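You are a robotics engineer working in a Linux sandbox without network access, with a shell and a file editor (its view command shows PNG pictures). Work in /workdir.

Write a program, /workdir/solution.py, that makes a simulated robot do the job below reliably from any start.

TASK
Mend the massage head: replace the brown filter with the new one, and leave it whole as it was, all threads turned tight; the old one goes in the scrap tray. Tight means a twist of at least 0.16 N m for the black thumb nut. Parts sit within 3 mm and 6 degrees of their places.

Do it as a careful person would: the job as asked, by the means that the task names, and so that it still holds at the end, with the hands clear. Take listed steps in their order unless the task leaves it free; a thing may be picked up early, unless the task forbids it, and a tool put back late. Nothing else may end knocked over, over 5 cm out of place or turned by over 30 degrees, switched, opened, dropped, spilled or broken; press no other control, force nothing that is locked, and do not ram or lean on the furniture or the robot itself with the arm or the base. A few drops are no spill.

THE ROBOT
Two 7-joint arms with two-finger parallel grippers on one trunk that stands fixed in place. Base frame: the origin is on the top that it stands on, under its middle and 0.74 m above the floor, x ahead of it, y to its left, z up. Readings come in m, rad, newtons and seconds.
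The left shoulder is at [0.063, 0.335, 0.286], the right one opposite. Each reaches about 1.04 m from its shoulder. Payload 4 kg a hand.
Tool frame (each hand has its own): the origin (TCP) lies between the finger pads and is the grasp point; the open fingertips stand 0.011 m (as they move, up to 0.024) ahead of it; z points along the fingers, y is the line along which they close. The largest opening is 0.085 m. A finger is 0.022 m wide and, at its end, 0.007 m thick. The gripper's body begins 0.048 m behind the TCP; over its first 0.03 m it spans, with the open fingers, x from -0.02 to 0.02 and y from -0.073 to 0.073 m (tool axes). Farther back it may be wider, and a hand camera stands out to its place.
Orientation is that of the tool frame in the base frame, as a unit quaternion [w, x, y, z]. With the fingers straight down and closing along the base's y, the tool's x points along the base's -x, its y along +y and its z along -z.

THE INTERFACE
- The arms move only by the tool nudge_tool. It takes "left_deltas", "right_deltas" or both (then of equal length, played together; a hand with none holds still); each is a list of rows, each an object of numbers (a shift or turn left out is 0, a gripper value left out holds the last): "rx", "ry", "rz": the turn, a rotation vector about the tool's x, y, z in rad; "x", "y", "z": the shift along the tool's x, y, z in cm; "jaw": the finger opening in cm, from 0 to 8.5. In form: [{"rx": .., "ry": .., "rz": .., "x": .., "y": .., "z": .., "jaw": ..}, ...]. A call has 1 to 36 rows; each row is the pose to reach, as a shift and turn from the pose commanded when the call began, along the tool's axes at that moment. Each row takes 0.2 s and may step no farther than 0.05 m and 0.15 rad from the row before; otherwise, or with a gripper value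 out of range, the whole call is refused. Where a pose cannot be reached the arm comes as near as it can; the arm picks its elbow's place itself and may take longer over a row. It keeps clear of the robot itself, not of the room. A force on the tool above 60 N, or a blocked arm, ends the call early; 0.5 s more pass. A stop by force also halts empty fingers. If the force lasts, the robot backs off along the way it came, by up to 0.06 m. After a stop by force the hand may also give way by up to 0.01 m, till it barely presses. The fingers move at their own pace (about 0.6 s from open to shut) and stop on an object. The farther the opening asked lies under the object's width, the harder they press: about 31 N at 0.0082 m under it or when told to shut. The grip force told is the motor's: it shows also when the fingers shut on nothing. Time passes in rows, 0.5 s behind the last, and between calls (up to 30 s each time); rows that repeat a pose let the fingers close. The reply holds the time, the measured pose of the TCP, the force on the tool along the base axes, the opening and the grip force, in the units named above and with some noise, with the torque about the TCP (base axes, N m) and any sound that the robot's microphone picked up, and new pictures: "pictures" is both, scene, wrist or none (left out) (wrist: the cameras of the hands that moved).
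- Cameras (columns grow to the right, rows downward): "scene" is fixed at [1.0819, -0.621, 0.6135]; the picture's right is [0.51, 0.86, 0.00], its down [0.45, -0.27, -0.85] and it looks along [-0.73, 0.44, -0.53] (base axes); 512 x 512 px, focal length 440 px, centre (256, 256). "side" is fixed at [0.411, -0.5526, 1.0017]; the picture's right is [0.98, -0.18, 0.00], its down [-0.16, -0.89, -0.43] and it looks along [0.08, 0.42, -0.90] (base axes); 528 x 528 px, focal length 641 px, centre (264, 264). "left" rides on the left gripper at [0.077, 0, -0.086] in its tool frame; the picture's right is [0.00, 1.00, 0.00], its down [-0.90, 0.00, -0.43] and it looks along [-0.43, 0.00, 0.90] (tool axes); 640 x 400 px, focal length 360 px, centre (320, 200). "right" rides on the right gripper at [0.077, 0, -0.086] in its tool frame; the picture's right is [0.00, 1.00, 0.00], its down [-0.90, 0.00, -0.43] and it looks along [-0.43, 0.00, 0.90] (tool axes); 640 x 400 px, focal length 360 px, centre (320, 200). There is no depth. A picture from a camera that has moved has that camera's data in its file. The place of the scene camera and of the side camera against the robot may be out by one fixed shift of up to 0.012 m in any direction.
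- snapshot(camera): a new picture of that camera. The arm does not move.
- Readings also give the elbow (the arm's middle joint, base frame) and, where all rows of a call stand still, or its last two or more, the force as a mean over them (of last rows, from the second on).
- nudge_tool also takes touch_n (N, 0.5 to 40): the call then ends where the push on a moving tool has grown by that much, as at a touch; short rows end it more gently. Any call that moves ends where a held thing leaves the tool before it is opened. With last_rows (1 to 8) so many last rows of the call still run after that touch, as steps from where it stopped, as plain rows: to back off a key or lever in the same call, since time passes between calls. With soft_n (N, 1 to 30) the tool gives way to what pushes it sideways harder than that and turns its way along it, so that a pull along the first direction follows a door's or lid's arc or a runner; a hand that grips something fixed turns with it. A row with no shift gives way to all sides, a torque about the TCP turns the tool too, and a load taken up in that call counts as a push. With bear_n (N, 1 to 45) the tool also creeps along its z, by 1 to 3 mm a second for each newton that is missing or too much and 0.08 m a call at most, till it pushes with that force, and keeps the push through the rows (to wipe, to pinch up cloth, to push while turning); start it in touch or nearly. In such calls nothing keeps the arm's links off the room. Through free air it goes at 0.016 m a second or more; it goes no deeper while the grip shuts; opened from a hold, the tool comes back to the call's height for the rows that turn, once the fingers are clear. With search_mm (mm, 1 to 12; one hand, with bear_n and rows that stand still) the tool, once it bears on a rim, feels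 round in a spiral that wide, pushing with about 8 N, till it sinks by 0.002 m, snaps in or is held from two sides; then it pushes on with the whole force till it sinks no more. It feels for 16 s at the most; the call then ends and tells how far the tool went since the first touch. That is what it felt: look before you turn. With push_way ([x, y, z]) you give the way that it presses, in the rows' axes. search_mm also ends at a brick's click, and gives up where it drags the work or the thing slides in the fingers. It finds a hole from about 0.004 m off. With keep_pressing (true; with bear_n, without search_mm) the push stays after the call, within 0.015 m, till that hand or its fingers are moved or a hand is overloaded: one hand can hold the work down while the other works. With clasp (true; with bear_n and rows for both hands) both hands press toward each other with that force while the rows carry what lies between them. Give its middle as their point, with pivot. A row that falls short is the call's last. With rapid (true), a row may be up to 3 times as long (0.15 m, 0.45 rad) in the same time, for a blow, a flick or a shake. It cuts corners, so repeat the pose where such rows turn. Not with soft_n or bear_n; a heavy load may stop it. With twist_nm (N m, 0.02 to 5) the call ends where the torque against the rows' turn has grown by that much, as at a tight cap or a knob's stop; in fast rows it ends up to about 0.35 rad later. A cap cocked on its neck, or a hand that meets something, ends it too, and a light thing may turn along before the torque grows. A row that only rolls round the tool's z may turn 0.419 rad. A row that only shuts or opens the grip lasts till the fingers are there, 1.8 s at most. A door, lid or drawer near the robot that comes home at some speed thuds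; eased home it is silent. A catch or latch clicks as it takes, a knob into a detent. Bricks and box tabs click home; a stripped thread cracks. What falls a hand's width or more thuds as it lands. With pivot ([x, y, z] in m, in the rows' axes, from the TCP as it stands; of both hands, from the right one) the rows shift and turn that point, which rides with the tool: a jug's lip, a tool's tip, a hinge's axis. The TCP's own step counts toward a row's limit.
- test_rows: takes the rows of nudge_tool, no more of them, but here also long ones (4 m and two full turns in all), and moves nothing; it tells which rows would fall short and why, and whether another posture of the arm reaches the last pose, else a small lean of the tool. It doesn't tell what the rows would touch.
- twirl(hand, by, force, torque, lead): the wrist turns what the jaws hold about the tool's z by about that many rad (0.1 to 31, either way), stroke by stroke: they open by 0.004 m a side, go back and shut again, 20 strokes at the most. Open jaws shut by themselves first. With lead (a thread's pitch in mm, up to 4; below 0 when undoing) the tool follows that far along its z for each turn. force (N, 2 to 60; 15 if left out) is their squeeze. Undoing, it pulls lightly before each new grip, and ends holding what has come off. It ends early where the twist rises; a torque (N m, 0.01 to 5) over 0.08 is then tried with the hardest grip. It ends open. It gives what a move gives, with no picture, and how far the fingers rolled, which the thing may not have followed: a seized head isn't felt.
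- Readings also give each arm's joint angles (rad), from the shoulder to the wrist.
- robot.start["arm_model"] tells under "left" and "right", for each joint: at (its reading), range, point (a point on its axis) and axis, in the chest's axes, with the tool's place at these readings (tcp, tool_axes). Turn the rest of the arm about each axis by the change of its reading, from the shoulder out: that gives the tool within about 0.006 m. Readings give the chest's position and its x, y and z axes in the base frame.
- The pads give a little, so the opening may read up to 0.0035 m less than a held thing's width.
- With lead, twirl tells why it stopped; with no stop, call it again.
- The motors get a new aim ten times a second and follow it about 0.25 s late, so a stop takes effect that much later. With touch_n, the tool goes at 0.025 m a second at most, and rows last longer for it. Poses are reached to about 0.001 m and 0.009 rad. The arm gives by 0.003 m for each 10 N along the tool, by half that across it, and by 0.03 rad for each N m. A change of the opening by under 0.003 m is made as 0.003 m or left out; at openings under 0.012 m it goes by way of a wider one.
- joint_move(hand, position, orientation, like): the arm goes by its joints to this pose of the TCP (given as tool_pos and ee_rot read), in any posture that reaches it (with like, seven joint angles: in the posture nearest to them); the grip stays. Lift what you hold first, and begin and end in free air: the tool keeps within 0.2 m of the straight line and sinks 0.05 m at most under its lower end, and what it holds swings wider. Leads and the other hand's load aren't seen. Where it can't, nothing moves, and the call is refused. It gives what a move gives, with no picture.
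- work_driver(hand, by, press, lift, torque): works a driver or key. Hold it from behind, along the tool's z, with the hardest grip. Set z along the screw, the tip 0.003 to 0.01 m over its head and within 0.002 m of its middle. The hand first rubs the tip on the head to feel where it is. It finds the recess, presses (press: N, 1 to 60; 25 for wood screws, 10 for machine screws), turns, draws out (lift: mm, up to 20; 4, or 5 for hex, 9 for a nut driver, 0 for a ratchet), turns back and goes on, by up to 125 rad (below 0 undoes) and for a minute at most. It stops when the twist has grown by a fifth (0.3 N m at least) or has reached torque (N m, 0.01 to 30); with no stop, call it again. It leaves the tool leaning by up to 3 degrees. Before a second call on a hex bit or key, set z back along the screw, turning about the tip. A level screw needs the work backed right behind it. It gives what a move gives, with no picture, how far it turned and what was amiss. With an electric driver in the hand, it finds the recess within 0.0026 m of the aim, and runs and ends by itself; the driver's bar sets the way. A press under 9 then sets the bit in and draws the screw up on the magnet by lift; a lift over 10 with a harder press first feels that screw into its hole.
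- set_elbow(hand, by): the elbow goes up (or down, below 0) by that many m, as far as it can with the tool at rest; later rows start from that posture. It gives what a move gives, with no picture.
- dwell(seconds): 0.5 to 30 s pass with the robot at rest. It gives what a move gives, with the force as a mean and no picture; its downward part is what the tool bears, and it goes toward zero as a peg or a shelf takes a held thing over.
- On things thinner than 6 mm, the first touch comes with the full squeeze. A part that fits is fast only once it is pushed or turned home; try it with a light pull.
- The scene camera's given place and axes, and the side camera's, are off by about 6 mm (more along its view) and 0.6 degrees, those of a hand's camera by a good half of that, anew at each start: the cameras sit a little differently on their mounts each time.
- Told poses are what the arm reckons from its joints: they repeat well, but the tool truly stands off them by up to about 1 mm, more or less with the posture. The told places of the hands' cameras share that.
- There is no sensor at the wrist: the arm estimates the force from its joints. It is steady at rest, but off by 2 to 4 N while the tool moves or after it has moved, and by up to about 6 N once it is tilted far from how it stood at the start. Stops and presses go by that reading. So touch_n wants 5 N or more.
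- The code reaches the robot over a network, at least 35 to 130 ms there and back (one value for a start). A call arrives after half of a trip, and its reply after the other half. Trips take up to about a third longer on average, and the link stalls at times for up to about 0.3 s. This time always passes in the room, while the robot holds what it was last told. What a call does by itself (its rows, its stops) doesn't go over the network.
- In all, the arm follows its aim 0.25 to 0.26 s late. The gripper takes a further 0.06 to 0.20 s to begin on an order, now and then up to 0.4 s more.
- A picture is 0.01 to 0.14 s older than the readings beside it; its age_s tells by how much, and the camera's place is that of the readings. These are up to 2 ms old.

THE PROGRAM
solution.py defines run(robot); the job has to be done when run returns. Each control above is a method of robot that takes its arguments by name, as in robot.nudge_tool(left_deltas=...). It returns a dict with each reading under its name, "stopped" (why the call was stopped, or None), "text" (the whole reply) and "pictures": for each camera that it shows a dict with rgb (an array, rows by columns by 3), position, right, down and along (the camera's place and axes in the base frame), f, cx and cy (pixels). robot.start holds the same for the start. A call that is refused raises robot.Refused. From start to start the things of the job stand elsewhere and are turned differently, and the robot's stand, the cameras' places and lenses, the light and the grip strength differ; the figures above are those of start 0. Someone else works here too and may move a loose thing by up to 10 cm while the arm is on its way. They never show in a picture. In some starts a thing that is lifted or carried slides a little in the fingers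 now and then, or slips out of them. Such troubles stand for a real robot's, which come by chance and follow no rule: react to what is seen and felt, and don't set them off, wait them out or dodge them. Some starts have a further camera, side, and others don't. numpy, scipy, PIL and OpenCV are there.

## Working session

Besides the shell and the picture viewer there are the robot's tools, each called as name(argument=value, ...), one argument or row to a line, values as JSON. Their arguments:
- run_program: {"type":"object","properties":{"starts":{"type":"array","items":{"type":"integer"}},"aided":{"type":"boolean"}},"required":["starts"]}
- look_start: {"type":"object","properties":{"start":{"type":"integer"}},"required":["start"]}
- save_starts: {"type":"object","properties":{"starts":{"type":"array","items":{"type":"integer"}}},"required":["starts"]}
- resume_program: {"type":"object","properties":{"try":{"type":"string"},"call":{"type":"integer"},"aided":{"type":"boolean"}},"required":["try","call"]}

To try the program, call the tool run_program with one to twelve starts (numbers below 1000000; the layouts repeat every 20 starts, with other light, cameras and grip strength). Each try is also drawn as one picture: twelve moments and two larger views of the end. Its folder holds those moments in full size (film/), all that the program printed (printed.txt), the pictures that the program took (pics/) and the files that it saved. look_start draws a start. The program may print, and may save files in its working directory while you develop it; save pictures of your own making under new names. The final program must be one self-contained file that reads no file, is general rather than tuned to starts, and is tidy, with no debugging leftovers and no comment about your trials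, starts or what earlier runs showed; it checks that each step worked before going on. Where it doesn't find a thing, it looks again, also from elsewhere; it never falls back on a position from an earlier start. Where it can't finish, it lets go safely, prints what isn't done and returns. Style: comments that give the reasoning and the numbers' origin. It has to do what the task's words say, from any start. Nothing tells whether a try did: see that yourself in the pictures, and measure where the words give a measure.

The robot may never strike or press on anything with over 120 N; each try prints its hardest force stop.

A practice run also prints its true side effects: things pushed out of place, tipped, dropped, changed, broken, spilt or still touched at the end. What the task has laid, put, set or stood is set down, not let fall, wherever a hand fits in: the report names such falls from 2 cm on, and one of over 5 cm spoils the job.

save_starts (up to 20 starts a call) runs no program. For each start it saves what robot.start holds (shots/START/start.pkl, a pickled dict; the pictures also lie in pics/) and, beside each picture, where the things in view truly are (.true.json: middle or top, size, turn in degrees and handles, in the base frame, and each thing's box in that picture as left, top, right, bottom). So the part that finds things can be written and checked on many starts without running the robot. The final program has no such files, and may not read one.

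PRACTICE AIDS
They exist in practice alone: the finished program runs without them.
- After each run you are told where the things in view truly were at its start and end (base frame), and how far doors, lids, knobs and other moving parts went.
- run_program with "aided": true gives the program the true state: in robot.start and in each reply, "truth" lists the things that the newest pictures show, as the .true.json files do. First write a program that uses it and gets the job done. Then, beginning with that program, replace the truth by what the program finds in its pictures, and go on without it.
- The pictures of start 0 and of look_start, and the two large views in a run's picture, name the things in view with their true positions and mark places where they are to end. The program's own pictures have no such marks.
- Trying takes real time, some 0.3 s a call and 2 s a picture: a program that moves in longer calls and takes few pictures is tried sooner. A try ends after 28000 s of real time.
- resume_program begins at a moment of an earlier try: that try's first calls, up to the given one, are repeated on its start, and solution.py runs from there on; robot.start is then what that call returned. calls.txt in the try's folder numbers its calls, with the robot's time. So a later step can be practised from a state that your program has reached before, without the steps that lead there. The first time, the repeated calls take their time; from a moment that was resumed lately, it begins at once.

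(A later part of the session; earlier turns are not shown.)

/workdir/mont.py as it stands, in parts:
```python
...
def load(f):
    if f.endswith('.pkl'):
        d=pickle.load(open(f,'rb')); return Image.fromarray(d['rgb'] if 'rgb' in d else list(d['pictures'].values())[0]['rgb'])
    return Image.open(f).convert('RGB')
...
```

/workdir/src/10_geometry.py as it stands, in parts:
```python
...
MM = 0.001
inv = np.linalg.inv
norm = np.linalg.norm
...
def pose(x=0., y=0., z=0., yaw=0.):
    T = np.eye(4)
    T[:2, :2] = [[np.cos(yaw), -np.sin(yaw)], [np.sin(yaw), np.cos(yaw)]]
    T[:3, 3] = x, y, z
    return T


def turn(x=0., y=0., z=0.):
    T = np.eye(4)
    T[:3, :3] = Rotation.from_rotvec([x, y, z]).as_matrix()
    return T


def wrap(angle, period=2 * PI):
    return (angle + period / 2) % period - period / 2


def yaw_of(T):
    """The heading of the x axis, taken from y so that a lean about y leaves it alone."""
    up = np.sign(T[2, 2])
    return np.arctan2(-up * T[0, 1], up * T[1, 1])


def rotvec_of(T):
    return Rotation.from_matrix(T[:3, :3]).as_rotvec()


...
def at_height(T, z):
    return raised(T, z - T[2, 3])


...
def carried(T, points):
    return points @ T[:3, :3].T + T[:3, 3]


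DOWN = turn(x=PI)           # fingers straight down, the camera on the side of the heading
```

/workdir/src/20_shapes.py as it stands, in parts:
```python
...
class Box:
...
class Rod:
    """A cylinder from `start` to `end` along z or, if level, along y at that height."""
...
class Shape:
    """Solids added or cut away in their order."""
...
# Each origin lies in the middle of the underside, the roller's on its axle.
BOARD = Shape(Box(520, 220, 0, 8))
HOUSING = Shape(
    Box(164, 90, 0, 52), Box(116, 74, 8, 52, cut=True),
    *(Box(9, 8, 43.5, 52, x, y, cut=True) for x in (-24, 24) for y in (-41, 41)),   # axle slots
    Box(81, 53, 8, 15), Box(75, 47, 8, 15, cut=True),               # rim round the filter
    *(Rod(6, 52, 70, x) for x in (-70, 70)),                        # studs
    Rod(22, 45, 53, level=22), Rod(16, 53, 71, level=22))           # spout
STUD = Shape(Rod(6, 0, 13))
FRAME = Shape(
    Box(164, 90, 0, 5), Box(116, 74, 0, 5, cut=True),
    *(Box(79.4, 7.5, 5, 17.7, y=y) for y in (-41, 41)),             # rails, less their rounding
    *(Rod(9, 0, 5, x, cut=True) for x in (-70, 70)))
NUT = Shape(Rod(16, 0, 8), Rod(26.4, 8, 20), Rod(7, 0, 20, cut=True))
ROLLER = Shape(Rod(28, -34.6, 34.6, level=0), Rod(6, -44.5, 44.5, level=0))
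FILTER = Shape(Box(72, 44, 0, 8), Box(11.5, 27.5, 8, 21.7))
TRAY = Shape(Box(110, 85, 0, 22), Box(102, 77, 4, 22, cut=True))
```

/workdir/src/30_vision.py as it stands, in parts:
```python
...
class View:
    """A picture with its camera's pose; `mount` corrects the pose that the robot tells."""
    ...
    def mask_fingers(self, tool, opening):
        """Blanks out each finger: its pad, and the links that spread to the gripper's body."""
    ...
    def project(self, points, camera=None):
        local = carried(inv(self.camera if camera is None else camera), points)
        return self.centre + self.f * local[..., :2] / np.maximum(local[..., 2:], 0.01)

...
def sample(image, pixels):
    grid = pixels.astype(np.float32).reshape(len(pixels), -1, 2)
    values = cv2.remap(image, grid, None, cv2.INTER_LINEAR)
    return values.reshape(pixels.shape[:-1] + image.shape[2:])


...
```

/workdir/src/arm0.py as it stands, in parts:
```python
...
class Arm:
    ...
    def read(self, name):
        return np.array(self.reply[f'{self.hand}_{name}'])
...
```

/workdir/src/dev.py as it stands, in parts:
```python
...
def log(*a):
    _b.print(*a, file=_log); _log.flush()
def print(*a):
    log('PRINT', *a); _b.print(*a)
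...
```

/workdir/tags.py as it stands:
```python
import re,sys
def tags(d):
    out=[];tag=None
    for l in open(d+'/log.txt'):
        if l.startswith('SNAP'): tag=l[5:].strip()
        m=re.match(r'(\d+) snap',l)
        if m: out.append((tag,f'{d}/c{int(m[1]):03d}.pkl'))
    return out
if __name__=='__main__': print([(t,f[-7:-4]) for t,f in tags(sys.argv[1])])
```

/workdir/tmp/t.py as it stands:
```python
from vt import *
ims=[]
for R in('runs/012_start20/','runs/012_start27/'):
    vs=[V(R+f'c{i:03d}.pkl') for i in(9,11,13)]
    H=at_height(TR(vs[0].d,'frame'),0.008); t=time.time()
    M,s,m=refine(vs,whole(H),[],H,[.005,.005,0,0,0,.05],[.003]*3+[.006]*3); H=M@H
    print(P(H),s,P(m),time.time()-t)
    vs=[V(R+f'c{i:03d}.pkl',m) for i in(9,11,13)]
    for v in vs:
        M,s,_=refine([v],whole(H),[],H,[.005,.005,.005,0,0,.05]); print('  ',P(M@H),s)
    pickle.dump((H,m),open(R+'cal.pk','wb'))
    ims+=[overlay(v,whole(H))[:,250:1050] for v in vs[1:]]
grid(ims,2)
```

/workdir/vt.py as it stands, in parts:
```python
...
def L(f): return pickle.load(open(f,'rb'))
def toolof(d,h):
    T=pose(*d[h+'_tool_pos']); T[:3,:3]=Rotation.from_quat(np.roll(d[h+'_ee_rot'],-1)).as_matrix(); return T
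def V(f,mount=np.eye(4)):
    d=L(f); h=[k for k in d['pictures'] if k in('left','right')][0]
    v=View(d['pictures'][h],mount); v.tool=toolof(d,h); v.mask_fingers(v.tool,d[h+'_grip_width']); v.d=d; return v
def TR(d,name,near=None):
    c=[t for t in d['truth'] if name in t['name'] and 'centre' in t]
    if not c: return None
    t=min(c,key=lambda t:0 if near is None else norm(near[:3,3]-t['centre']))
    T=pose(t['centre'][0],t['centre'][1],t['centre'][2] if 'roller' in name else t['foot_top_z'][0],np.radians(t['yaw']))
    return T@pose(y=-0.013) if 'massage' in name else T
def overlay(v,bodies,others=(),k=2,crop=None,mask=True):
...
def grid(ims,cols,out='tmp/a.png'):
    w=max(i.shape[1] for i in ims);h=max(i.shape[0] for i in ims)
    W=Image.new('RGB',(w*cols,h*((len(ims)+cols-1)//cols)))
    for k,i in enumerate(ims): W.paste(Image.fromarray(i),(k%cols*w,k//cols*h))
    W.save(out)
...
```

```bash
cd /workdir && python3 - <<'E'
s=open('src/20_shapes.py').read()
s=s[:s.index("BOARD = Shape")]+'''BOARD = Shape(Box(520, 220, 0, 8))
HOUSING = Shape(
    Box(163, 90, 0, 52), Box(116, 74, 8, 52, cut=True),
    *(Box(9.5, 8, 42.5, 52, x, y, cut=True) for x in (-24, 24) for y in (-41, 41)),  # axle slots
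    Box(81.4, 53, 8, 15), Box(75.4, 47, 8, 15, cut=True),           # rim round the filter
    *(Rod(5.8, 52, 69.4, x) for x in (-70, 70)),                    # studs
    Rod(22, 45, 53, level=22), Rod(16, 53, 70.5, level=22))         # spout
FRAME = Shape(
    Box(164, 90, 0, 5), Box(116.4, 74.4, 0, 5, cut=True),
    *(Box(79, 7.5, 5, 17.5, y=y) for y in (-41, 41)),               # rails
    *(Rod(8, 0, 5, x, cut=True) for x in (-70, 70)))
NUT = Shape(Rod(16, 0, 8), Rod(25.6, 8, 20), Rod(6.4, 0, 20, cut=True))
ROLLER = Shape(Rod(28, -34, 34, level=0), Rod(7.7, 34, 44.2, level=0), Rod(7.7, -44.2, -34, level=0))
FILTER = Shape(Box(72, 43.7, 0, 7.1), Box(11.7, 27.3, 7.1, 21.6))
TRAY = Shape(Box(110, 85, 0, 22), Box(102, 77, 4, 22, cut=True))

'''
open('src/20_shapes.py','w').write(s)
E
./py tmp/t.py; cat > tmp/t3.py <<'E'
from vt import *
m20=L('runs/012_start20/cal.pk')[1]; m27=L('runs/012_start27/cal.pk')[1]
A='runs/012_start20/c%03d.pkl';B='runs/012_start27/c%03d.pkl';C='runs/013_start20/c%03d.pkl'
ims=[]
for f in(A%5,B%5,C%42):
    v=V(f,m27 if 'start27' in f else m20); T=at_height(TR(v.d,'tray'),0.03)
    X,Y=np.meshgrid(np.arange(-65,65,.25),np.arange(50,-50,-.25))
    im=sample(v.rgb,v.project(carried(T,np.dstack([X,Y,0*X])*MM))).astype(np.uint8)
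    im[(X%10==0)&(abs((Y+5)%10-5)<.8)|(Y%10==0)&(abs((X+5)%10-5)<.8)]=(255,0,0); ims.append(im)
for f in(C%63,C%129,C%114): ims.append(overlay(V(f,m20),[],k=1)[:,60:580])
grid(ims,3)
E
./py tmp/t3.py
```

```text
[ 394.76 -235.97    8.      0.      0.      8.24] 0.8372134993683451 [-3.38  3.13  2.95 -0.12 -0.2  -0.25] 0.4850614070892334
   [ 394.74 -235.94    7.95    0.      0.      8.23] 0.8321753073222875
   [ 394.86 -235.95    8.07    0.      0.      8.2 ] 0.8704871060171919
   [ 394.76 -236.01    8.04    0.      0.      8.27] 0.8105906313645621
[ 290.04 -159.86    8.      0.      0.     84.54] 0.8227401129943502 [ 1.64 -1.41 -1.45  0.01 -0.19  0.61] 0.7395408153533936
   [ 290.08 -159.86    7.84    0.      0.     84.64] 0.8126934984520123
   [ 290.01 -159.83    7.87    0.      0.     84.48] 0.835609243697479
   [ 290.07 -159.88    8.15    0.      0.     84.47] 0.8366576819407008
```

View /workdir/tmp/a.png

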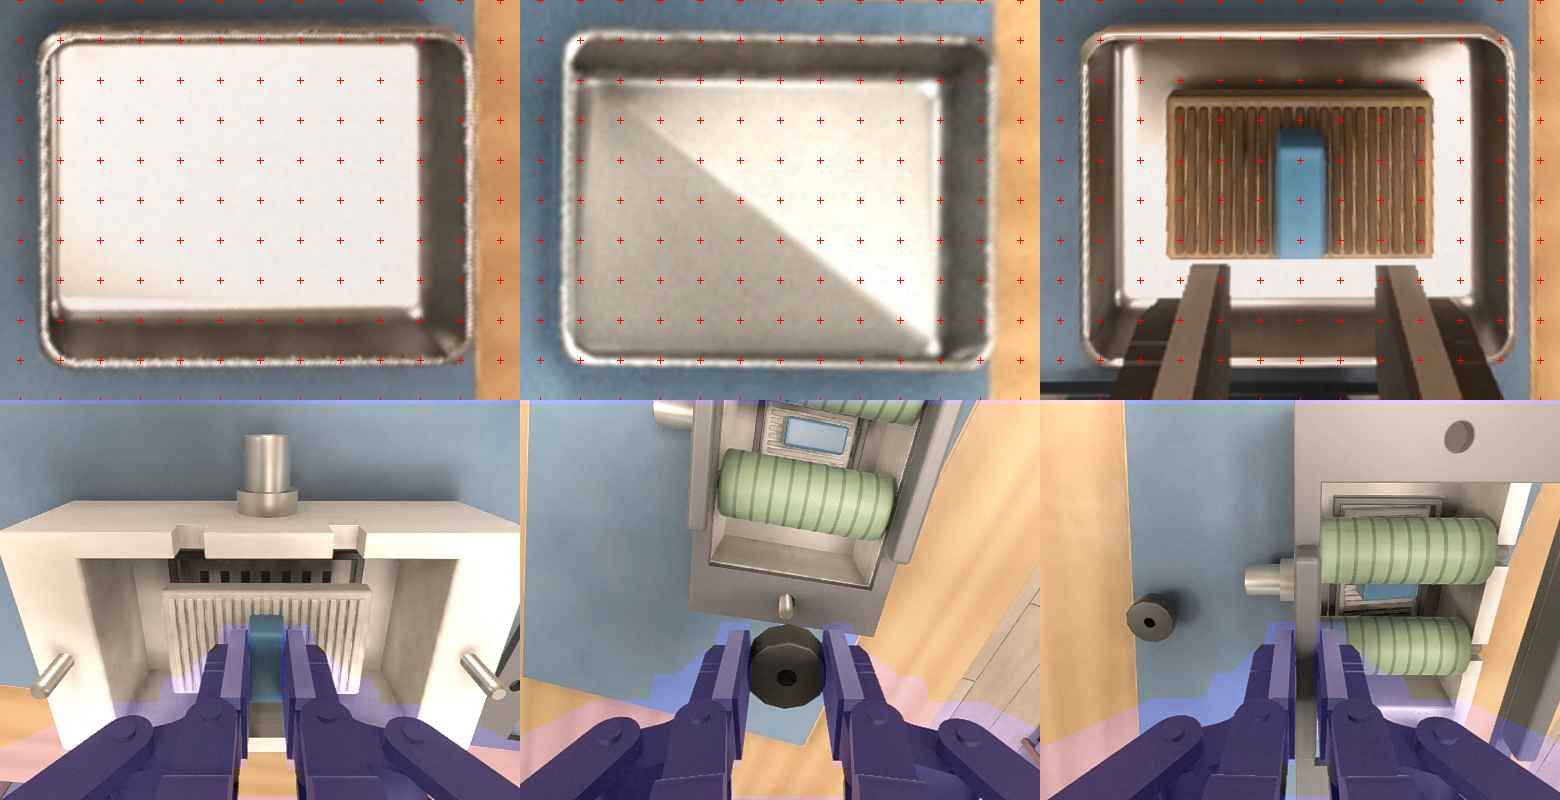

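```bash
cd /workdir && sed -i 's/^TRAY = .*/TRAY = Shape(Box(100, 75, 0, 20), Box(109, 84, 20, 22),\n             Box(96, 71, 4, 20, cut=True), Box(104, 79, 20, 22, cut=True))/' src/20_shapes.py && cat >> vt.py <<'E'
import json
def shot(s):
    st=L(f'shots/{s}/start.pkl'); th={}
    for f in glob.glob(f'shots/{s}/**/*.true.json',recursive=True):
        d=json.load(open(f)); d=d if isinstance(d,list) else d.get('things',d)
        for t in d:
            if 'centre' in t: th[t['name'],tuple(t['centre'])]=t
    st['truth']=list(th.values()); return st
E
cat > tmp/c.py <<'E'
from vt import *
import collections
R=collections.defaultdict(list)
for s in range(20):
    if s==17: continue
    st=shot(s); B=TR(st,'board'); H=at_height(TR(st,'frame'),0); N=TR(st,'new')
    for c,pic in st['pictures'].items():
        v=View(pic)
        if c in('left','right'): v.mask_fingers(toolof(st,c),.085)
        elif c=='scene': continue
        for name,T,pts in(('board',B,[(.2,-.06,.008),(.22,-.08,.008),(.18,-.08,.008)]),('wood',B,[(.1,.2,0),(.15,.17,0),(.2,.2,0)]),('green',H,[(.024,y,.068) for y in(-.01,0,.01)]),('frame',H,[(.07,.03,.065),(.07,-.03,.065),(.07,.028,.065)]),('nut',H,[(.07,.006,.085),(.076,0,.085),(.064,0,.085)]),('tab',N,[(0,0,.022)]*3),('white',N,[(.02,0,.008),(-.02,0,.008),(.022,0,.008)]),('floor',B,[(0,-.6,-.74),(.3,-.6,-.74),(.2,-.7,-.74)])):
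            uv=v.project(carried(T,np.array(pts)))
            if sample(v.clear,uv).min()<1: continue
            r,g,b=np.median(sample(cv2.blur(v.rgb,(3,3)),uv),0); R[name,c=='side'].append((np.log(r/b),np.log(g*g/r/b)/2,(r+g+b)/3))
for k in sorted(R): print(k,len(R[k]),*[np.percentile(c,[0,15,50,85,100]).round(2) for c in np.array(R[k]).T])
E
./py tmp/c.py
```

```text
('board', False) 19 [-0.38 -0.34 -0.29 -0.26 -0.21] [0.01 0.02 0.03 0.04 0.06] [116.   121.19 133.27 151.1  158.6 ]
('board', True) 19 [-0.38 -0.33 -0.32 -0.26  0.16] [-0.    0.02  0.03  0.04  0.05] [ 89.67 103.29 120.91 143.44 206.56]
('floor', False) 37 [-0.33  0.24  0.3   0.38  0.59] [-0.01  0.01  0.02  0.06  0.17] [ 50.3  115.06 143.79 168.03 184.47]
('floor', True) 6 [0.22 0.25 0.3  0.37 0.37] [-0.01  0.01  0.02  0.02  0.02] [112.71 114.45 141.26 152.78 167.21]
('frame', False) 18 [0.04 0.06 0.1  0.18 0.19] [-0.02 -0.01 -0.    0.01  0.02] [ 54.76  89.72 119.29 134.84 158.57]
('frame', True) 19 [-0.05  0.04  0.09  0.13  0.2 ] [-0.02 -0.01 -0.    0.01  0.03] [ 88.81  94.05 107.12 114.17 136.03]
('green', False) 19 [0.12 0.13 0.19 0.23 0.3 ] [0.18 0.18 0.19 0.21 0.25] [103.08 124.47 139.09 164.82 182.51]
('green', True) 19 [0.1  0.16 0.18 0.21 0.27] [0.11 0.19 0.21 0.22 0.24] [ 90.22 100.77 122.11 135.2  162.61]
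('nut', False) 19 [0.04 0.1  0.14 0.21 0.27] [-0.01 -0.01 -0.    0.02  0.03] [ 50.18  55.74  76.21 101.29 132.9 ]
('nut', True) 19 [-0.14  0.08  0.13  0.16  0.24] [-0.05 -0.01 -0.    0.01  0.04] [ 59.16  69.25  78.    97.63 129.05]
('tab', False) 1 [-0.44 -0.44 -0.44 -0.44 -0.44] [0.05 0.05 0.05 0.05 0.05] [153.03 153.03 153.03 153.03 153.03]
('tab', True) 19 [-0.81 -0.7  -0.56 -0.    0.2 ] [0.   0.04 0.09 0.14 0.15] [ 90.1  113.4  128.12 156.38 185.39]
('white', False) 1 [0.13 0.13 0.13 0.13 0.13] [0.01 0.01 0.01 0.01 0.01] [191.14 191.14 191.14 191.14 191.14]
('white', True) 19 [-0.17  0.12  0.16  0.19  0.24] [0.   0.01 0.02 0.03 0.04] [139.55 160.05 175.92 194.23 213.93]
('wood', False) 13 [0.58 0.58 0.67 0.71 0.72] [0.05 0.05 0.06 0.08 0.09] [145.74 150.85 160.1  171.89 188.33]
('wood', True) 19 [0.59 0.61 0.65 0.72 0.79] [0.04 0.05 0.06 0.08 0.1 ] [110.56 126.75 147.78 167.75 177.4 ]
```

```bash
cd /workdir && sed -n '56,72p;107,125p;144,156p' runs/013_start20/log.txt | cut -c1-230; python3 - <<'E'
import pickle
d=pickle.load(open('runs/013_start20/c063.pkl','rb')); print([k for k in d]); print(d['right_ee_rot'],d['right_tool_pos']); print({k:v for k,v in d['pictures']['right'].items() if k!='rgb'})
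E
```

```text
26 324.1 nudge 14 p [0.3982, -0.2453, 0.1246] F [-0.5, -0.5, -1.1] Mz -0.06 w 0.0851 0.0 J [-0.29, 0.47, -0.71, 2.08, 0.45, 0.75, 1.15]
SNAP norollers
27 snap right
28 325.5 nudge 3 p [0.3955, -0.2364, 0.1005] F [-0.5, -1.0, -1.9] Mz -0.06 w 0.0255 0.1 J [-0.2, 0.51, -0.62, 2.1, 0.47, 0.67, 0.97]
SNAP old hover
29 snap right
30 326.5 nudge 1 p [0.3956, -0.2364, 0.0697] F [-1.0, -1.5, -2.5] Mz 0.02 w 0.0255 0.1 J [-0.14, 0.57, -0.56, 2.14, 0.55, 0.58, 0.9]
31 328.1 nudge 5 8 p [0.3957, -0.2365, 0.0498] F [-0.1, -0.6, -1.9] Mz 0.05 w 0.0255 0.1 J [-0.1, 0.61, -0.5, 2.15, 0.59, 0.51, 0.86]
32 329.4 nudge 1 p [0.3955, -0.2363, 0.0502] F [-0.5, -0.7, -2.1] Mz 0.05 w 0.012 32.4 J [-0.1, 0.61, -0.5, 2.15, 0.59, 0.51, 0.86]
SNAP old gripped
33 snap right
34 331.1 nudge 5 p [0.3957, -0.2364, 0.0705] F [-1.7, -0.6, -0.8] Mz -0.14 w 0.012 32.7 J [-0.14, 0.57, -0.56, 2.14, 0.55, 0.58, 0.91]
      T brown filter (0.396, -0.236, 0.047) 8.0 0
35 332.0 nudge 1 p [0.3953, -0.2368, 0.1006] F [-0.6, -0.2, -4.4] Mz -0.16 w 0.012 32.8 J [-0.2, 0.51, -0.62, 2.11, 0.47, 0.67, 0.97]
      T brown filter (0.395, -0.236, 0.077) 8.0 0
SNAP old lifted
36 snap right
      T new filter (0.224, -0.152, 0.069) 23.0 0
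SNAP new lifted
59 snap right
60 367.2 nudge 8 p [0.3962, -0.2367, 0.1348] F [-0.8, -0.3, -2.2] Mz -0.28 w 0.012 36.4 J [-0.15, 0.41, -0.55, 2.06, 0.3, 0.75, 1.13]
      T new filter (0.396, -0.236, 0.112) 8.0 0
SNAP new carried
61 snap right
      T new filter (0.396, -0.235, 0.112) 8.0 0
62 368.8 nudge 4 p [0.3943, -0.2355, 0.0804] F [-1.3, -1.3, -1.7] Mz -0.07 w 0.012 36.4 J [-0.06, 0.51, -0.45, 2.14, 0.42, 0.56, 1.01]
      T new filter (0.395, -0.234, 0.058) 8.0 1
SNAP new in over
63 snap right
      T new filter (0.394, -0.234, 0.057) 8.0 1
64 371.2 nudge 9 6 p [0.3937, -0.2353, 0.0566] F [0.1, -0.8, 0.3] Mz -0.1 w 0.012 36.4 J [-0.02, 0.57, -0.4, 2.16, 0.47, 0.49, 0.97] stopped in row 8 (right hand): the force on the tool changed by as much as was asked; the command
      T new filter (0.394, -0.234, 0.034) 8.0 0
landed [-1.1093  0.5735  6.6   ]
65 372.2 nudge 1 p [0.3938, -0.2353, 0.0565] F [0.4, -0.8, -0.6] Mz -0.09 w 0.026 0.0 J [-0.02, 0.57, -0.4, 2.16, 0.47, 0.49, 0.97]
      T new filter (0.395, -0.235, 0.03) 8.0 9
66 373.3 nudge 2 p [0.3958, -0.2359, 0.1006] F [-0.1, -1.8, -2.9] Mz -0.26 w 0.026 0.0 J [-0.11, 0.48, -0.5, 2.11, 0.37, 0.64, 1.06]
SNAP roller back lifted
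78 snap right
79 387.6 nudge 9 p [0.3722, -0.2401, 0.1002] F [-2.0, -1.4, -1.8] Mz 0.12 w 0.0271 33.7 J [-0.1, 0.44, -0.5, 2.18, 0.37, 0.6, 1.05]
      T green roller (0.372, -0.24, 0.086) 8.0 9
SNAP roller in over
80 snap right
81 390.1 nudge 9 6 p [0.3712, -0.238, 0.0683] F [0.4, -1.1, 1.9] Mz 0.12 w 0.0271 34.3 J [-0.04, 0.51, -0.42, 2.22, 0.45, 0.49, 0.97]
      T green roller (0.371, -0.238, 0.055) 8.0 9
landed [ 0.1572  1.2136 -1.7   ]
82 391.2 nudge 1 p [0.371, -0.2382, 0.0674] F [0.4, -1.5, -1.6] Mz 0.11 w 0.0384 0.2 J [-0.04, 0.51, -0.42, 2.22, 0.45, 0.48, 0.97]
      T green roller (0.371, -0.239, 0.054) 8.0 9
83 392.2 nudge 2 p [0.3711, -0.2398, 0.1189] F [-0.6, -1.3, -1.5] Mz -0.1 w 0.0384 0.1 J [-0.15, 0.4, -0.54, 2.16, 0.33, 0.66, 1.09]
SNAP roller in left
['stopped', 'text', 'clock', 'left_tool_pos', 'left_ee_rot', 'left_force', 'left_moment', 'left_grip_width', 'left_grasp_force', 'left_joint angles', 'left_elbow', 'right_tool_pos', 'right_ee_rot', 'right_force', 'right_moment', 'right_grip_width', 'right_grasp_force', 'right_joint angles', 'right_elbow', "right joints allow a turn about the tool's z of", 'chest position', 'chest axes', 'truth', 'pictures', 'taken']
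[0.004, 0.657, 0.754, 0.001] [0.3943, -0.2355, 0.0804]
{'position': array([ 0.3847, -0.1589,  0.1653]), 'right': array([0.9905, 0.1374, 0.0052]), 'down': array([ 0.1217, -0.8931,  0.4331]), 'along': array([ 0.0641, -0.4284, -0.9013]), 'f': 360.2, 'cx': 320.0, 'cy': 200.0, 'age_s': 0.04}
```

```bash
cd /workdir && sed -n 1,75p src/aided.py; grep -h "allow a turn" runs/013_start20/log.txt | head -2; python3 -c "
import pickle
d=pickle.load(open('/workdir/runs/013_start20/c063.pkl','rb')); print(d['taken'],d['text'])"; sed -n 18,50p runs/012_start20/log.txt | cut -c1-260
```

```text
TIP=0.0235
def run(robot):
    T0=robot.start['truth']
    def truth(name,near=None,src=None):
        c=[t for t in (src or A.reply['truth']) if name in t['name'] and 'centre' in t]
        if not c: return None
        t=min(c,key=lambda t:0 if near is None else np.linalg.norm(near[:2,3]-t['centre'][:2]))
        return pose(t['centre'][0],t['centre'][1],t['foot_top_z'][0],np.radians(t['yaw']))
    H=at_height(truth('frame',src=T0),0); B=truth('board',src=T0); NEW=truth('new',src=T0); TRAY=truth('tray',src=T0)
    nuts=np.array([t['centre'] for t in T0 if 'nut' in t['name']]); d=nuts[1]-nuts[0]
    H=pose(*((nuts.sum(0)[:2]+H[:2,3])/3),0,yaw_of(H)+wrap(np.arctan2(d[1],d[0])-yaw_of(H),PI)/2)
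    hand='right' if abs(yaw_of(B))<0.4 else 'left'
    A=Arm(robot,hand); I=Arm(robot,'left' if hand=='right' else 'right')
    az=0.2 if hand=='right' else -1.0
    I.swing(pose(*(I.foot+0.38*np.array([np.cos(az),np.sin(az)])),0.42,az+I.wrist(I.tool))@DOWN)
    def snap(tag):
        log('SNAP',tag); A.reply={**A.reply,**robot.snapshot(camera=hand)}
    def best(*Ts): return min(Ts,key=lambda T:abs(A.wrist(T)))
    def view(P,h,heading):
        return pose(*P[:2,3],P[2,3]+h-0.086,heading)@pose(x=0.42*h-0.077)@DOWN
    az=A.bearing(H)
    A.swing(view(H,0.3,az)); snap('survey')
    A.move(view(TRAY,0.25,A.bearing(TRAY)+(2 if hand=='right' else 0))); snap('tray')
    A.move(view(NEW,0.25,A.bearing(NEW)+(2 if hand=='left' else 0))); snap('new')
    for dh,h in((-1.57,0.16),(0,0.22),(1.57,0.16)):
        A.move(view(raised(H,0.065),h,az+dh)); snap('calib')
    def fly(G,clear,jaw=None,z=0.135):
        A.move(at_height(A.aim,z),at_height(G,z),raised(G,clear),jaw=jaw)
    def pick(tag,G,opening,width):
        fly(G,0.05,opening); snap(tag+' hover')
        A.move(raised(G,0.02)); A.move(G,step=0.005,touch_n=8)
        A.jaws(max(0,width-0.009)); snap(tag+' gripped')
        A.move(raised(G,0.02),step=0.005); A.move(raised(G,0.05)); snap(tag+' lifted')
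    def put(tag,G,opening,clear=0.03):
        fly(G,clear); snap(tag+' over')
        A.move(raised(G,-0.003),step=0.004,touch_n=6)
        log('landed',1000*(A.tool[:3,3]-G[:3,3]))
        if 'nut on' in tag: return
        A.jaws(opening); A.move(raised(G,0.05)); snap(tag+' left')
    flip=pose(yaw=PI)
    spots={'right':dict(n=[(-0.09,0.09),(0.04,0.085)],f=(0.165,-0.062),r=[(-0.22,-0.055,0),(-0.165,-0.06,0)]),
           'left':dict(n=[(-0.09,0.09),(0.04,0.085)],f=(0.165,-0.062),r=[(-0.2,0.075,1.57),(0.095,0.04,0)])}[hand]
    G={}
    S=5*PI/3
    for i,x in enumerate((-0.07,0.07)):
        N=H@pose(x,0,0.071+TIP); g=pose(*N[:3,3],A.bearing(N)-S/2)@DOWN
        fly(g,0.05,0.038); snap('nut hover'); A.move(raised(g,0.02)); A.move(g,step=0.005,touch_n=8)
        A.jaws(0); A.roll(-0.6,0.08,bear_n=8); A.jaws(0.036); A.move(g); A.move(g); A.jaws(0.0215); snap('loosened')
        for k in range(7):
            A.roll(-S,0.25,-0.00083); A.roll(S,0.25,before=0.036,after=0.0215 if k<6 else 0)
        A.roll(-S/2,0.25); snap('nut gripped')
        A.move(raised(A.aim,0.005),step=0.002); snap('nut tug')
        A.move(raised(A.aim,0.03)); snap('nut lifted')
        P=B@pose(*spots['n'][i],0.014+TIP); G['n',i]=pose(*P[:3,3],yaw_of(A.aim))@DOWN
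        put('nut park',G['n',i],0.04)
    gf=[pose(0,s*0.041,0.0055+TIP)@f@DOWN for s in (1,) for f in (np.eye(4),flip)]
    gf=min(gf,key=lambda g:abs(A.wrist(H@g)))
    pick('frame',raised(H,0.06)@gf,0.02,0.008)
    F=B@pose(*spots['f'],0.008); put('frame park',F@gf,0.02)
    for dh in(-1.57,0,1.57):
        fly(view(raised(H,0.065),0.15,az+dh),0,0.085); snap('open')
    gr=min([pose(yaw=s*PI/2)@DOWN for s in(1,-1)],key=lambda g:abs(A.wrist(H@g)))
    for i,x in enumerate((-0.024,0.024)):
        pick('roller',H@pose(x,0,0.0465+TIP)@gr,0.038,0.028)
        s=spots['r'][i]; G['r',i]=B@pose(s[0],s[1],0.014+TIP,s[2])@gr; G['r',i]=best(G['r',i],G['r',i]@flip)
        put('roller park',G['r',i],0.04)
    for dh in(-1.57,0,1.57):
        fly(view(raised(H,0.05),0.16,az+dh),0,0.085); snap('norollers')
    pick('old',H@pose(0,0,0.0265+TIP)@gr,0.026,0.012)
    g=raised(TRAY,0.0145+TIP)@gr; put('old tray',best(g,g@flip),0.026,0.04)
    for dh in(-1.57,0,1.57):
        fly(view(raised(H,0.04),0.16,az+dh),0,0.085); snap('empty')
    fly(view(NEW,0.25,A.bearing(NEW)+(2 if hand=='left' else 0)),0); snap('new'); NEW=truth('new')
    for k in range(2):
        g=raised(NEW,0.0105+TIP)@gr; pick('new',best(g,g@flip),0.026,0.012)
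 taken
5 snap right
6 18.2 nudge 11 p [0.2423, -0.1331, 0.1717] F [-0.6, -0.1, -2.2] Mz -0.26 w 0.0851 0.0 J [0.62, 0.12, -0.22, 2.24, 0.04, 0.78, -0.05]
SNAP new
7 snap right
8 22.2 nudge 16 p [0.3928, -0.2267, 0.1387] F [-0.1, 0.1, -1.3] Mz -0.05 w 0.0851 0.1 J [0.51, 0.34, 0.28, 2.08, -0.14, 0.73, -1.44]
SNAP calib
9 snap right
10 25.4 nudge 12 p [0.4099, -0.2317, 0.1989] F [-1.4, 0.1, -3.0] Mz -0.35 w 0.0851 0.2 J [0.23, 0.26, -0.04, 1.94, 0.02, 0.94, -0.01]
SNAP calib
11 snap right
12 28.6 nudge 12 p [0.3971, -0.2452, 0.1387] F [-0.2, -0.6, -1.5] Mz -0.05 w 0.0851 0.0 J [-0.05, 0.36, -0.37, 2.07, 0.19, 0.74, 1.4]
SNAP calib
13 snap right
14 35.7 nudge 32 p [0.3258, -0.246, 0.1443] F [0.8, 0.9, -2.8] Mz -0.2 w 0.0375 0.0 J [0.85, 0.21, 0.65, 2.29, -0.2, 0.69, -2.37]
SNAP nut hover
15 snap right
16 36.7 nudge 1 p [0.3253, -0.246, 0.1145] F [0.2, -1.4, 0.1] Mz -0.11 w 0.0375 0.1 J [0.79, 0.29, 0.6, 2.33, -0.3, 0.58, -2.28]
17 38.3 nudge 5 8 p [0.3256, -0.2464, 0.0946] F [-0.2, -1.1, -1.6] Mz 0.01 w 0.0375 0.1 J [0.74, 0.35, 0.55, 2.36, -0.38, 0.51, -2.2]
18 39.5 nudge 1 p [0.3253, -0.2463, 0.0948] F [-0.4, 1.0, -0.1] Mz -0.06 w 0.026 42.8 J [0.74, 0.35, 0.55, 2.36, -0.38, 0.51, -2.2]
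      T green roller (0.372, -0.239, 0.054) 8.0 9
      T green roller (0.419, -0.232, 0.054) 8.0 9
19 41.8 nudge 8 8 p [0.3256, -0.2464, 0.0949] F [-2.3, 0.0, 8.1] Mz 0.02 w 0.026 42.7 J [0.6, 0.34, 0.38, 2.35, -0.27, 0.49, -1.72]
      T black thumb nut (0.326, -0.246, 0.075) 43.0 0
20 43.4 nudge 1 p [0.3256, -0.2464, 0.0948] F [-0.1, -0.3, -0.7] Mz 0.05 w 0.0361 0.0 J [0.6, 0.34, 0.38, 2.35, -0.26, 0.49, -1.72]
21 45.1 nudge 5 p [0.3256, -0.2456, 0.0929] F [-0.6, 0.1, -2.8] Mz -0.08 w 0.0361 0.0 J [0.74, 0.36, 0.55, 2.36, -0.39, 0.51, -2.19]
22 45.9 nudge 1 p [0.3261, -0.2461, 0.0946] F [-0.3, -0.1, -2.3] Mz -0.17 w 0.0361 0.1 J [0.74, 0.35, 0.55, 2.35, -0.38, 0.51, -2.19]
23 47.1 nudge 1 p [0.3258, -0.2458, 0.0947] F [-0.2, -0.8, -2.6] Mz -0.13 w 0.0265 17.2 J [0.74, 0.35, 0.55, 2.35, -0.38, 0.51, -2.19]
SNAP loosened
24 snap right
25 52.1 nudge 21 p [0.3256, -0.2459, 0.0956] F [-0.9, -0.9, -0.5] Mz -0.15 w 0.026 15.8 J [-0.39, 0.49, -0.91, 2.32, 0.71, 0.62, 1.87]
      T black thumb nut (0.326, -0.246, 0.076) -16.0 0
26 58.1 nudge 23 p [0.3255, -0.246, 0.0958] F [0.5, -0.3, -1.8] Mz -0.14 w 0.0265 17.9 J [0.76, 0.35, 0.58, 2.36, -0.39, 0.52, -2.17]
27 63.0 nudge 21 p [0.3252, -0.2459, 0.0966] F [0.0, -0.9, -2.1] Mz -0.18 w 0.0265 17.9 J [-0.39, 0.49, -0.92, 2.32, 0.7, 0.62, 1.87]
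```

```bash
cd /workdir && cat > src/50_arm.py <<'E'

# ---------------------------------------------------------------------------------------------
# One arm.

class Setback(Exception):
    """A step went wrong in a way that may be mended by doing it again."""


class Stuck(Exception):
    """The job cannot go on."""


class Arm:
    def __init__(self, robot, hand):
        self.robot, self.hand, self.reply = robot, hand, robot.start
        models, chest = robot.start['arm_model'], np.array(robot.start['chest position'])
        model = models[hand]
        self.zero, self.axes = np.array(model['at']), np.array(model['axis'])
        self.points = model['point'] + chest
        self.home = pose(*(model['tcp'] + chest))
        self.home[:3, :3] = np.transpose(model['tool_axes'])
        self.shoulder = pose(*self.points[0, :2], self.points[1, 2])
        # The robot's upright parts on the table: the feet of both arms, and the pole between.
        self.posts = np.array([m['point'][0] + chest for m in models.values()] + [chest])[:, :2]
        self.aim = self.tool            # rows count from the pose last commanded, so keep it

    def read(self, name):
        return np.array(self.reply[f'{self.hand}_{name}'])

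    @property
    def tool(self):
        T = pose(*self.read('tool_pos'))
        T[:3, :3] = Rotation.from_quat(np.roll(self.read('ee_rot'), -1)).as_matrix()
        return T

    def bearing(self, T):
        return np.arctan2(*(T - self.shoulder)[1::-1, 3])

    def wrist(self, T):
        """How far the last joint is from the middle of its range, with the tool at T."""
        return wrap(yaw_of(T) - self.bearing(T))

    def reaches(self, T, margin=0.):
        """Whether T is in reach and clear of the robot's own posts.

        By the arm's model the wrist lies 0.31 m behind the TCP, the elbow's range lets it come
        0.245 to 0.73 m from the shoulder, and the last joint turns 3.05 rad either way.
        """
        hand = carried(T, np.array([(0, 0, -0.31), (0, 0, 0), (0.06, 0, -0.09),
                                    (0, 0.04, -0.05), (0, -0.04, -0.05)]))
        return (0.255 + margin < norm(hand[0] - self.shoulder[:3, 3]) < 0.72 - margin
                and T[2, 2] < 0 and abs(self.wrist(T)) < 2.7
                and norm(hand[:, None, :2] - self.posts, axis=2).min() > 0.11 + margin)

    def posture(self, T):
        """Joint angles near T with the elbow straight up, which leaves the wrist the most room."""
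        sense = self.axes[0, 2]
        angles = np.array([sense * self.bearing(T), 0.5, 0, 1.6, 0, 1.0, sense * self.wrist(T)])
        for _ in range(30):
            link, columns = np.eye(4), []
            for point, axis, angle in zip(self.points, self.axes, angles - self.zero):
                columns.append((carried(link, point), link[:3, :3] @ axis))
                link = link @ pose(*point) @ turn(*axis * angle) @ pose(*-point)
            now = link @ self.home
            J = np.array([[*np.cross(a, now[:3, 3] - p), *0.3 * a] for p, a in columns]).T
            J[:, 2] = 0
            miss = np.r_[T[:3, 3] - now[:3, 3], 0.3 * rotvec_of(T @ inv(now))]
            step = J.T @ np.linalg.solve(J @ J.T + 1e-4 * np.eye(6), miss)
            angles += step / max(1, np.abs(step).max() / 0.4)
        return angles

    def swing(self, T):
        """Goes to T by the joints, from and to free air."""
        self.reply = self.robot.joint_move(
            hand=self.hand, position=T[:3, 3].tolist(), like=self.posture(T).tolist(),
            orientation=np.roll(Rotation.from_matrix(T[:3, :3]).as_quat(), 1).tolist())
        self.aim = self.tool if self.reply['stopped'] else T

    def play(self, poses, openings=None, **options):
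        """One call through the poses, with openings by row; returns why it stopped, if it did."""
        rows = []
        for i, T in enumerate(poses):
            step = inv(self.aim) @ T
            values = np.r_[100 * step[:3, 3], rotvec_of(step)].tolist()
            rows.append(dict(zip(('x', 'y', 'z', 'rx', 'ry', 'rz'), values)))
            if openings and i in openings:
                rows[i]['jaw'] = 100 * float(openings[i])
        self.reply = self.robot.nudge_tool(**{f'{self.hand}_deltas': rows}, **options)
        miss = inv(poses[-1]) @ self.tool
        stopped = self.reply['stopped']
        if 'bear_n' in options and not stopped:
            # The press leaves the commanded pose deeper than the tool, by 0.3 mm a newton.
            self.aim = self.tool @ pose(z=0.3 * MM * options['bear_n'])
        elif stopped or norm(miss[:3, 3]) > 5 * MM or norm(rotvec_of(miss)) > 0.05:
            self.aim, stopped = self.tool, stopped or 'the arm fell short'
        else:
            self.aim = poses[-1]
        return stopped

    def path(self, goals, step):
        """Rows along straight lines; the wrist turns through its middle, never past its ends."""
        poses = [self.aim]
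        for goal in goals:
            start = poses[-1]
            spin = self.wrist(goal) + self.bearing(goal) - self.wrist(start) - self.bearing(start)
            lean = rotvec_of(inv(start) @ pose(yaw=-spin) @ goal)
            shift = goal[:3, 3] - start[:3, 3]
            count = int(max(norm(shift) / step, (abs(spin) + norm(lean)) / 0.14)) + 1
            for share in np.arange(1, count + 1) / count:
                poses.append(pose(yaw=share * spin) @ start @ turn(*share * lean))
                poses[-1][:3, 3] = start[:3, 3] + share * shift
        return poses[1:]

    def move(self, *goals, opening=None, step=0.04):
        """Moves through free air; meeting anything there is a setback."""
        poses = self.path(goals, step)
        for first in range(0, len(poses), 36):
            stopped = self.play(poses[first:first + 36], opening and {0: opening})
            if stopped:
                raise Setback(stopped)

    def feel(self, goal):
        """Creeps toward the goal; tells whether it touched something on the way."""
        return self.play(self.path([goal], 4 * MM), touch_n=6)

    def jaws(self, opening):
        self.play([self.aim], {0: opening})

    def roll(self, angle, step, sink=0., before=None, after=None, **options):
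        """Turns about the tool's z, with an opening before and after if they are given."""
        count = int(abs(angle) / step) + 1
        poses = [self.aim @ pose(z=share * sink, yaw=share * angle)
                 for share in np.arange(1, count + 1) / count]
        if before is None:
            return self.play(poses, **options)
        return self.play([self.aim, *poses, poses[-1]], {0: before, count + 1: after}, **options)

E
cat > tmp/x.py <<'E'
def run(robot):
    B=[t for t in robot.start['truth'] if 'board' in t['name']][0]
    hand='right' if abs(B['yaw'])<20 else 'left'
    A=Arm(robot,hand); I=Arm(robot,'left' if hand=='right' else 'right')
    az=0.2 if hand=='right' else -1.0
    I.swing(at_height(I.shoulder,0.42)@pose(yaw=az)@pose(0.38,yaw=I.wrist(I.tool))@DOWN)
    T=pose(0.33,-0.15,0.25); A.swing(T@pose(yaw=A.bearing(T))@DOWN)
    def test(G):
        rows=[]
        for T in (at_height(G,0.135),G):
            step=inv(A.aim)@T; rows.append(dict(zip(('x','y','z','rx','ry','rz'),np.r_[100*step[:3,3],rotvec_of(step)].tolist()),jaw=2.6))
        return robot.test_rows(**{hand+'_deltas':rows})
    first=True
    for post in ((0.06,-0.33),(0,0)):
      for d in (0.11,0.14,0.17,0.20):
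        for hd in (0,-1.57,-3.14) if hand=='left' else (0,1.57):
            for lean in (0,0.26,0.52):
                G=pose(post[0]+d,post[1],0.02)@turn(y=lean)@pose(yaw=hd)@DOWN@pose(z=-0.0235)
                r=test(G)
                if first: log(r); first=False
                log('RES',post,d,hd,lean,A.reaches(G),r['text'][:260].replace('\n',' | '))
E
cat src/10_geometry.py src/50_arm.py tmp/x.py src/dev.py > solution.py
```

```text
(no output)
```

run_program(
  starts=[4,11],
  aided=true,
)

```text
start 4: the program ran to its end; ended at 15 s after 74 calls; force stops 0; side effects: none; picture: runs/014_start4/film.png
truly, at the start (base frame, m): massage head middle [0.261, -0.1, 0.043], turned 83.0 degrees; new filter middle [0.172, -0.337, 0.019], turned 90.0 degrees; green roller middle [0.271, -0.125, 0.055], turned 83.0 degrees; green roller middle [0.277, -0.077, 0.055], turned 83.0 degrees; grey sealing frame middle [0.274, -0.101, 0.069], turned 83.0 degrees; black thumb nut middle [0.265, -0.171, 0.075], turned 83.0 degrees; black thumb nut middle [0.283, -0.032, 0.075], turned 83.0 degrees; brown filter middle [0.274, -0.101, 0.027], turned 83.0 degrees; scrap tray top [0.195, 0.09, 0.012], turned 90.0 degrees; scrap tray middle [0.195, 0.09, 0.019], turned 90.0 degrees; service board middle [0.24, -0.1, 0.004], turned 90.0 degrees
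truly, at the end (base frame, m): massage head middle [0.261, -0.1, 0.043], turned 83.0 degrees; new filter middle [0.172, -0.337, 0.019], turned 90.0 degrees; green roller middle [0.271, -0.125, 0.055], turned 83.0 degrees; green roller middle [0.277, -0.077, 0.055], turned 83.0 degrees; grey sealing frame middle [0.274, -0.101, 0.069], turned 83.0 degrees; black thumb nut middle [0.265, -0.171, 0.075], turned 83.0 degrees; black thumb nut middle [0.283, -0.032, 0.075], turned 83.0 degrees; brown filter middle [0.274, -0.101, 0.027], turned 83.0 degrees; scrap tray top [0.195, 0.09, 0.012], turned 90.0 degrees; service board middle [0.24, -0.1, 0.004], turned 90.0 degrees; scrap tray middle [0.195, 0.09, 0.019], turned 90.0 degrees

start 11: the program ran to its end; ended at 17 s after 50 calls; force stops 0; side effects: none; picture: runs/014_start11/film.png
truly, at the start (base frame, m): massage head middle [0.381, -0.237, 0.043], turned 2.0 degrees; new filter middle [0.163, -0.195, 0.019], turned 86.0 degrees; green roller middle [0.357, -0.251, 0.055], turned 2.0 degrees; green roller middle [0.405, -0.249, 0.055], turned 2.0 degrees; grey sealing frame middle [0.381, -0.25, 0.069], turned 2.0 degrees; black thumb nut middle [0.311, -0.253, 0.075], turned 2.0 degrees; black thumb nut middle [0.451, -0.247, 0.075], turned 2.0 degrees; brown filter middle [0.381, -0.25, 0.027], turned 2.0 degrees; scrap tray top [0.607, -0.16, 0.012], turned 2.0 degrees; scrap tray middle [0.607, -0.16, 0.019], turned 2.0 degrees; service board middle [0.419, -0.213, 0.004], turned 2.0 degrees; service leaflet middle [0.504, 0.264, 0.133], turned -5.0 degrees
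truly, at the end (base frame, m): massage head middle [0.381, -0.237, 0.043], turned 2.0 degrees; new filter middle [0.163, -0.195, 0.019], turned 86.0 degrees; green roller middle [0.357, -0.251, 0.055], turned 2.0 degrees; green roller middle [0.405, -0.249, 0.055], turned 2.0 degrees; grey sealing frame middle [0.381, -0.25, 0.069], turned 2.0 degrees; black thumb nut middle [0.311, -0.253, 0.075], turned 2.0 degrees; black thumb nut middle [0.451, -0.247, 0.075], turned 2.0 degrees; brown filter middle [0.381, -0.25, 0.027], turned 2.0 degrees; scrap tray top [0.607, -0.16, 0.012], turned 2.0 degrees; service board middle [0.419, -0.213, 0.004], turned 2.0 degrees; scrap tray middle [0.607, -0.16, 0.019], turned 2.0 degrees; service leaflet middle [0.504, 0.264, 0.133], turned -5.0 degrees; card terminal middle [0.67, 0.61, 0.16], turned 90.0 degrees
```

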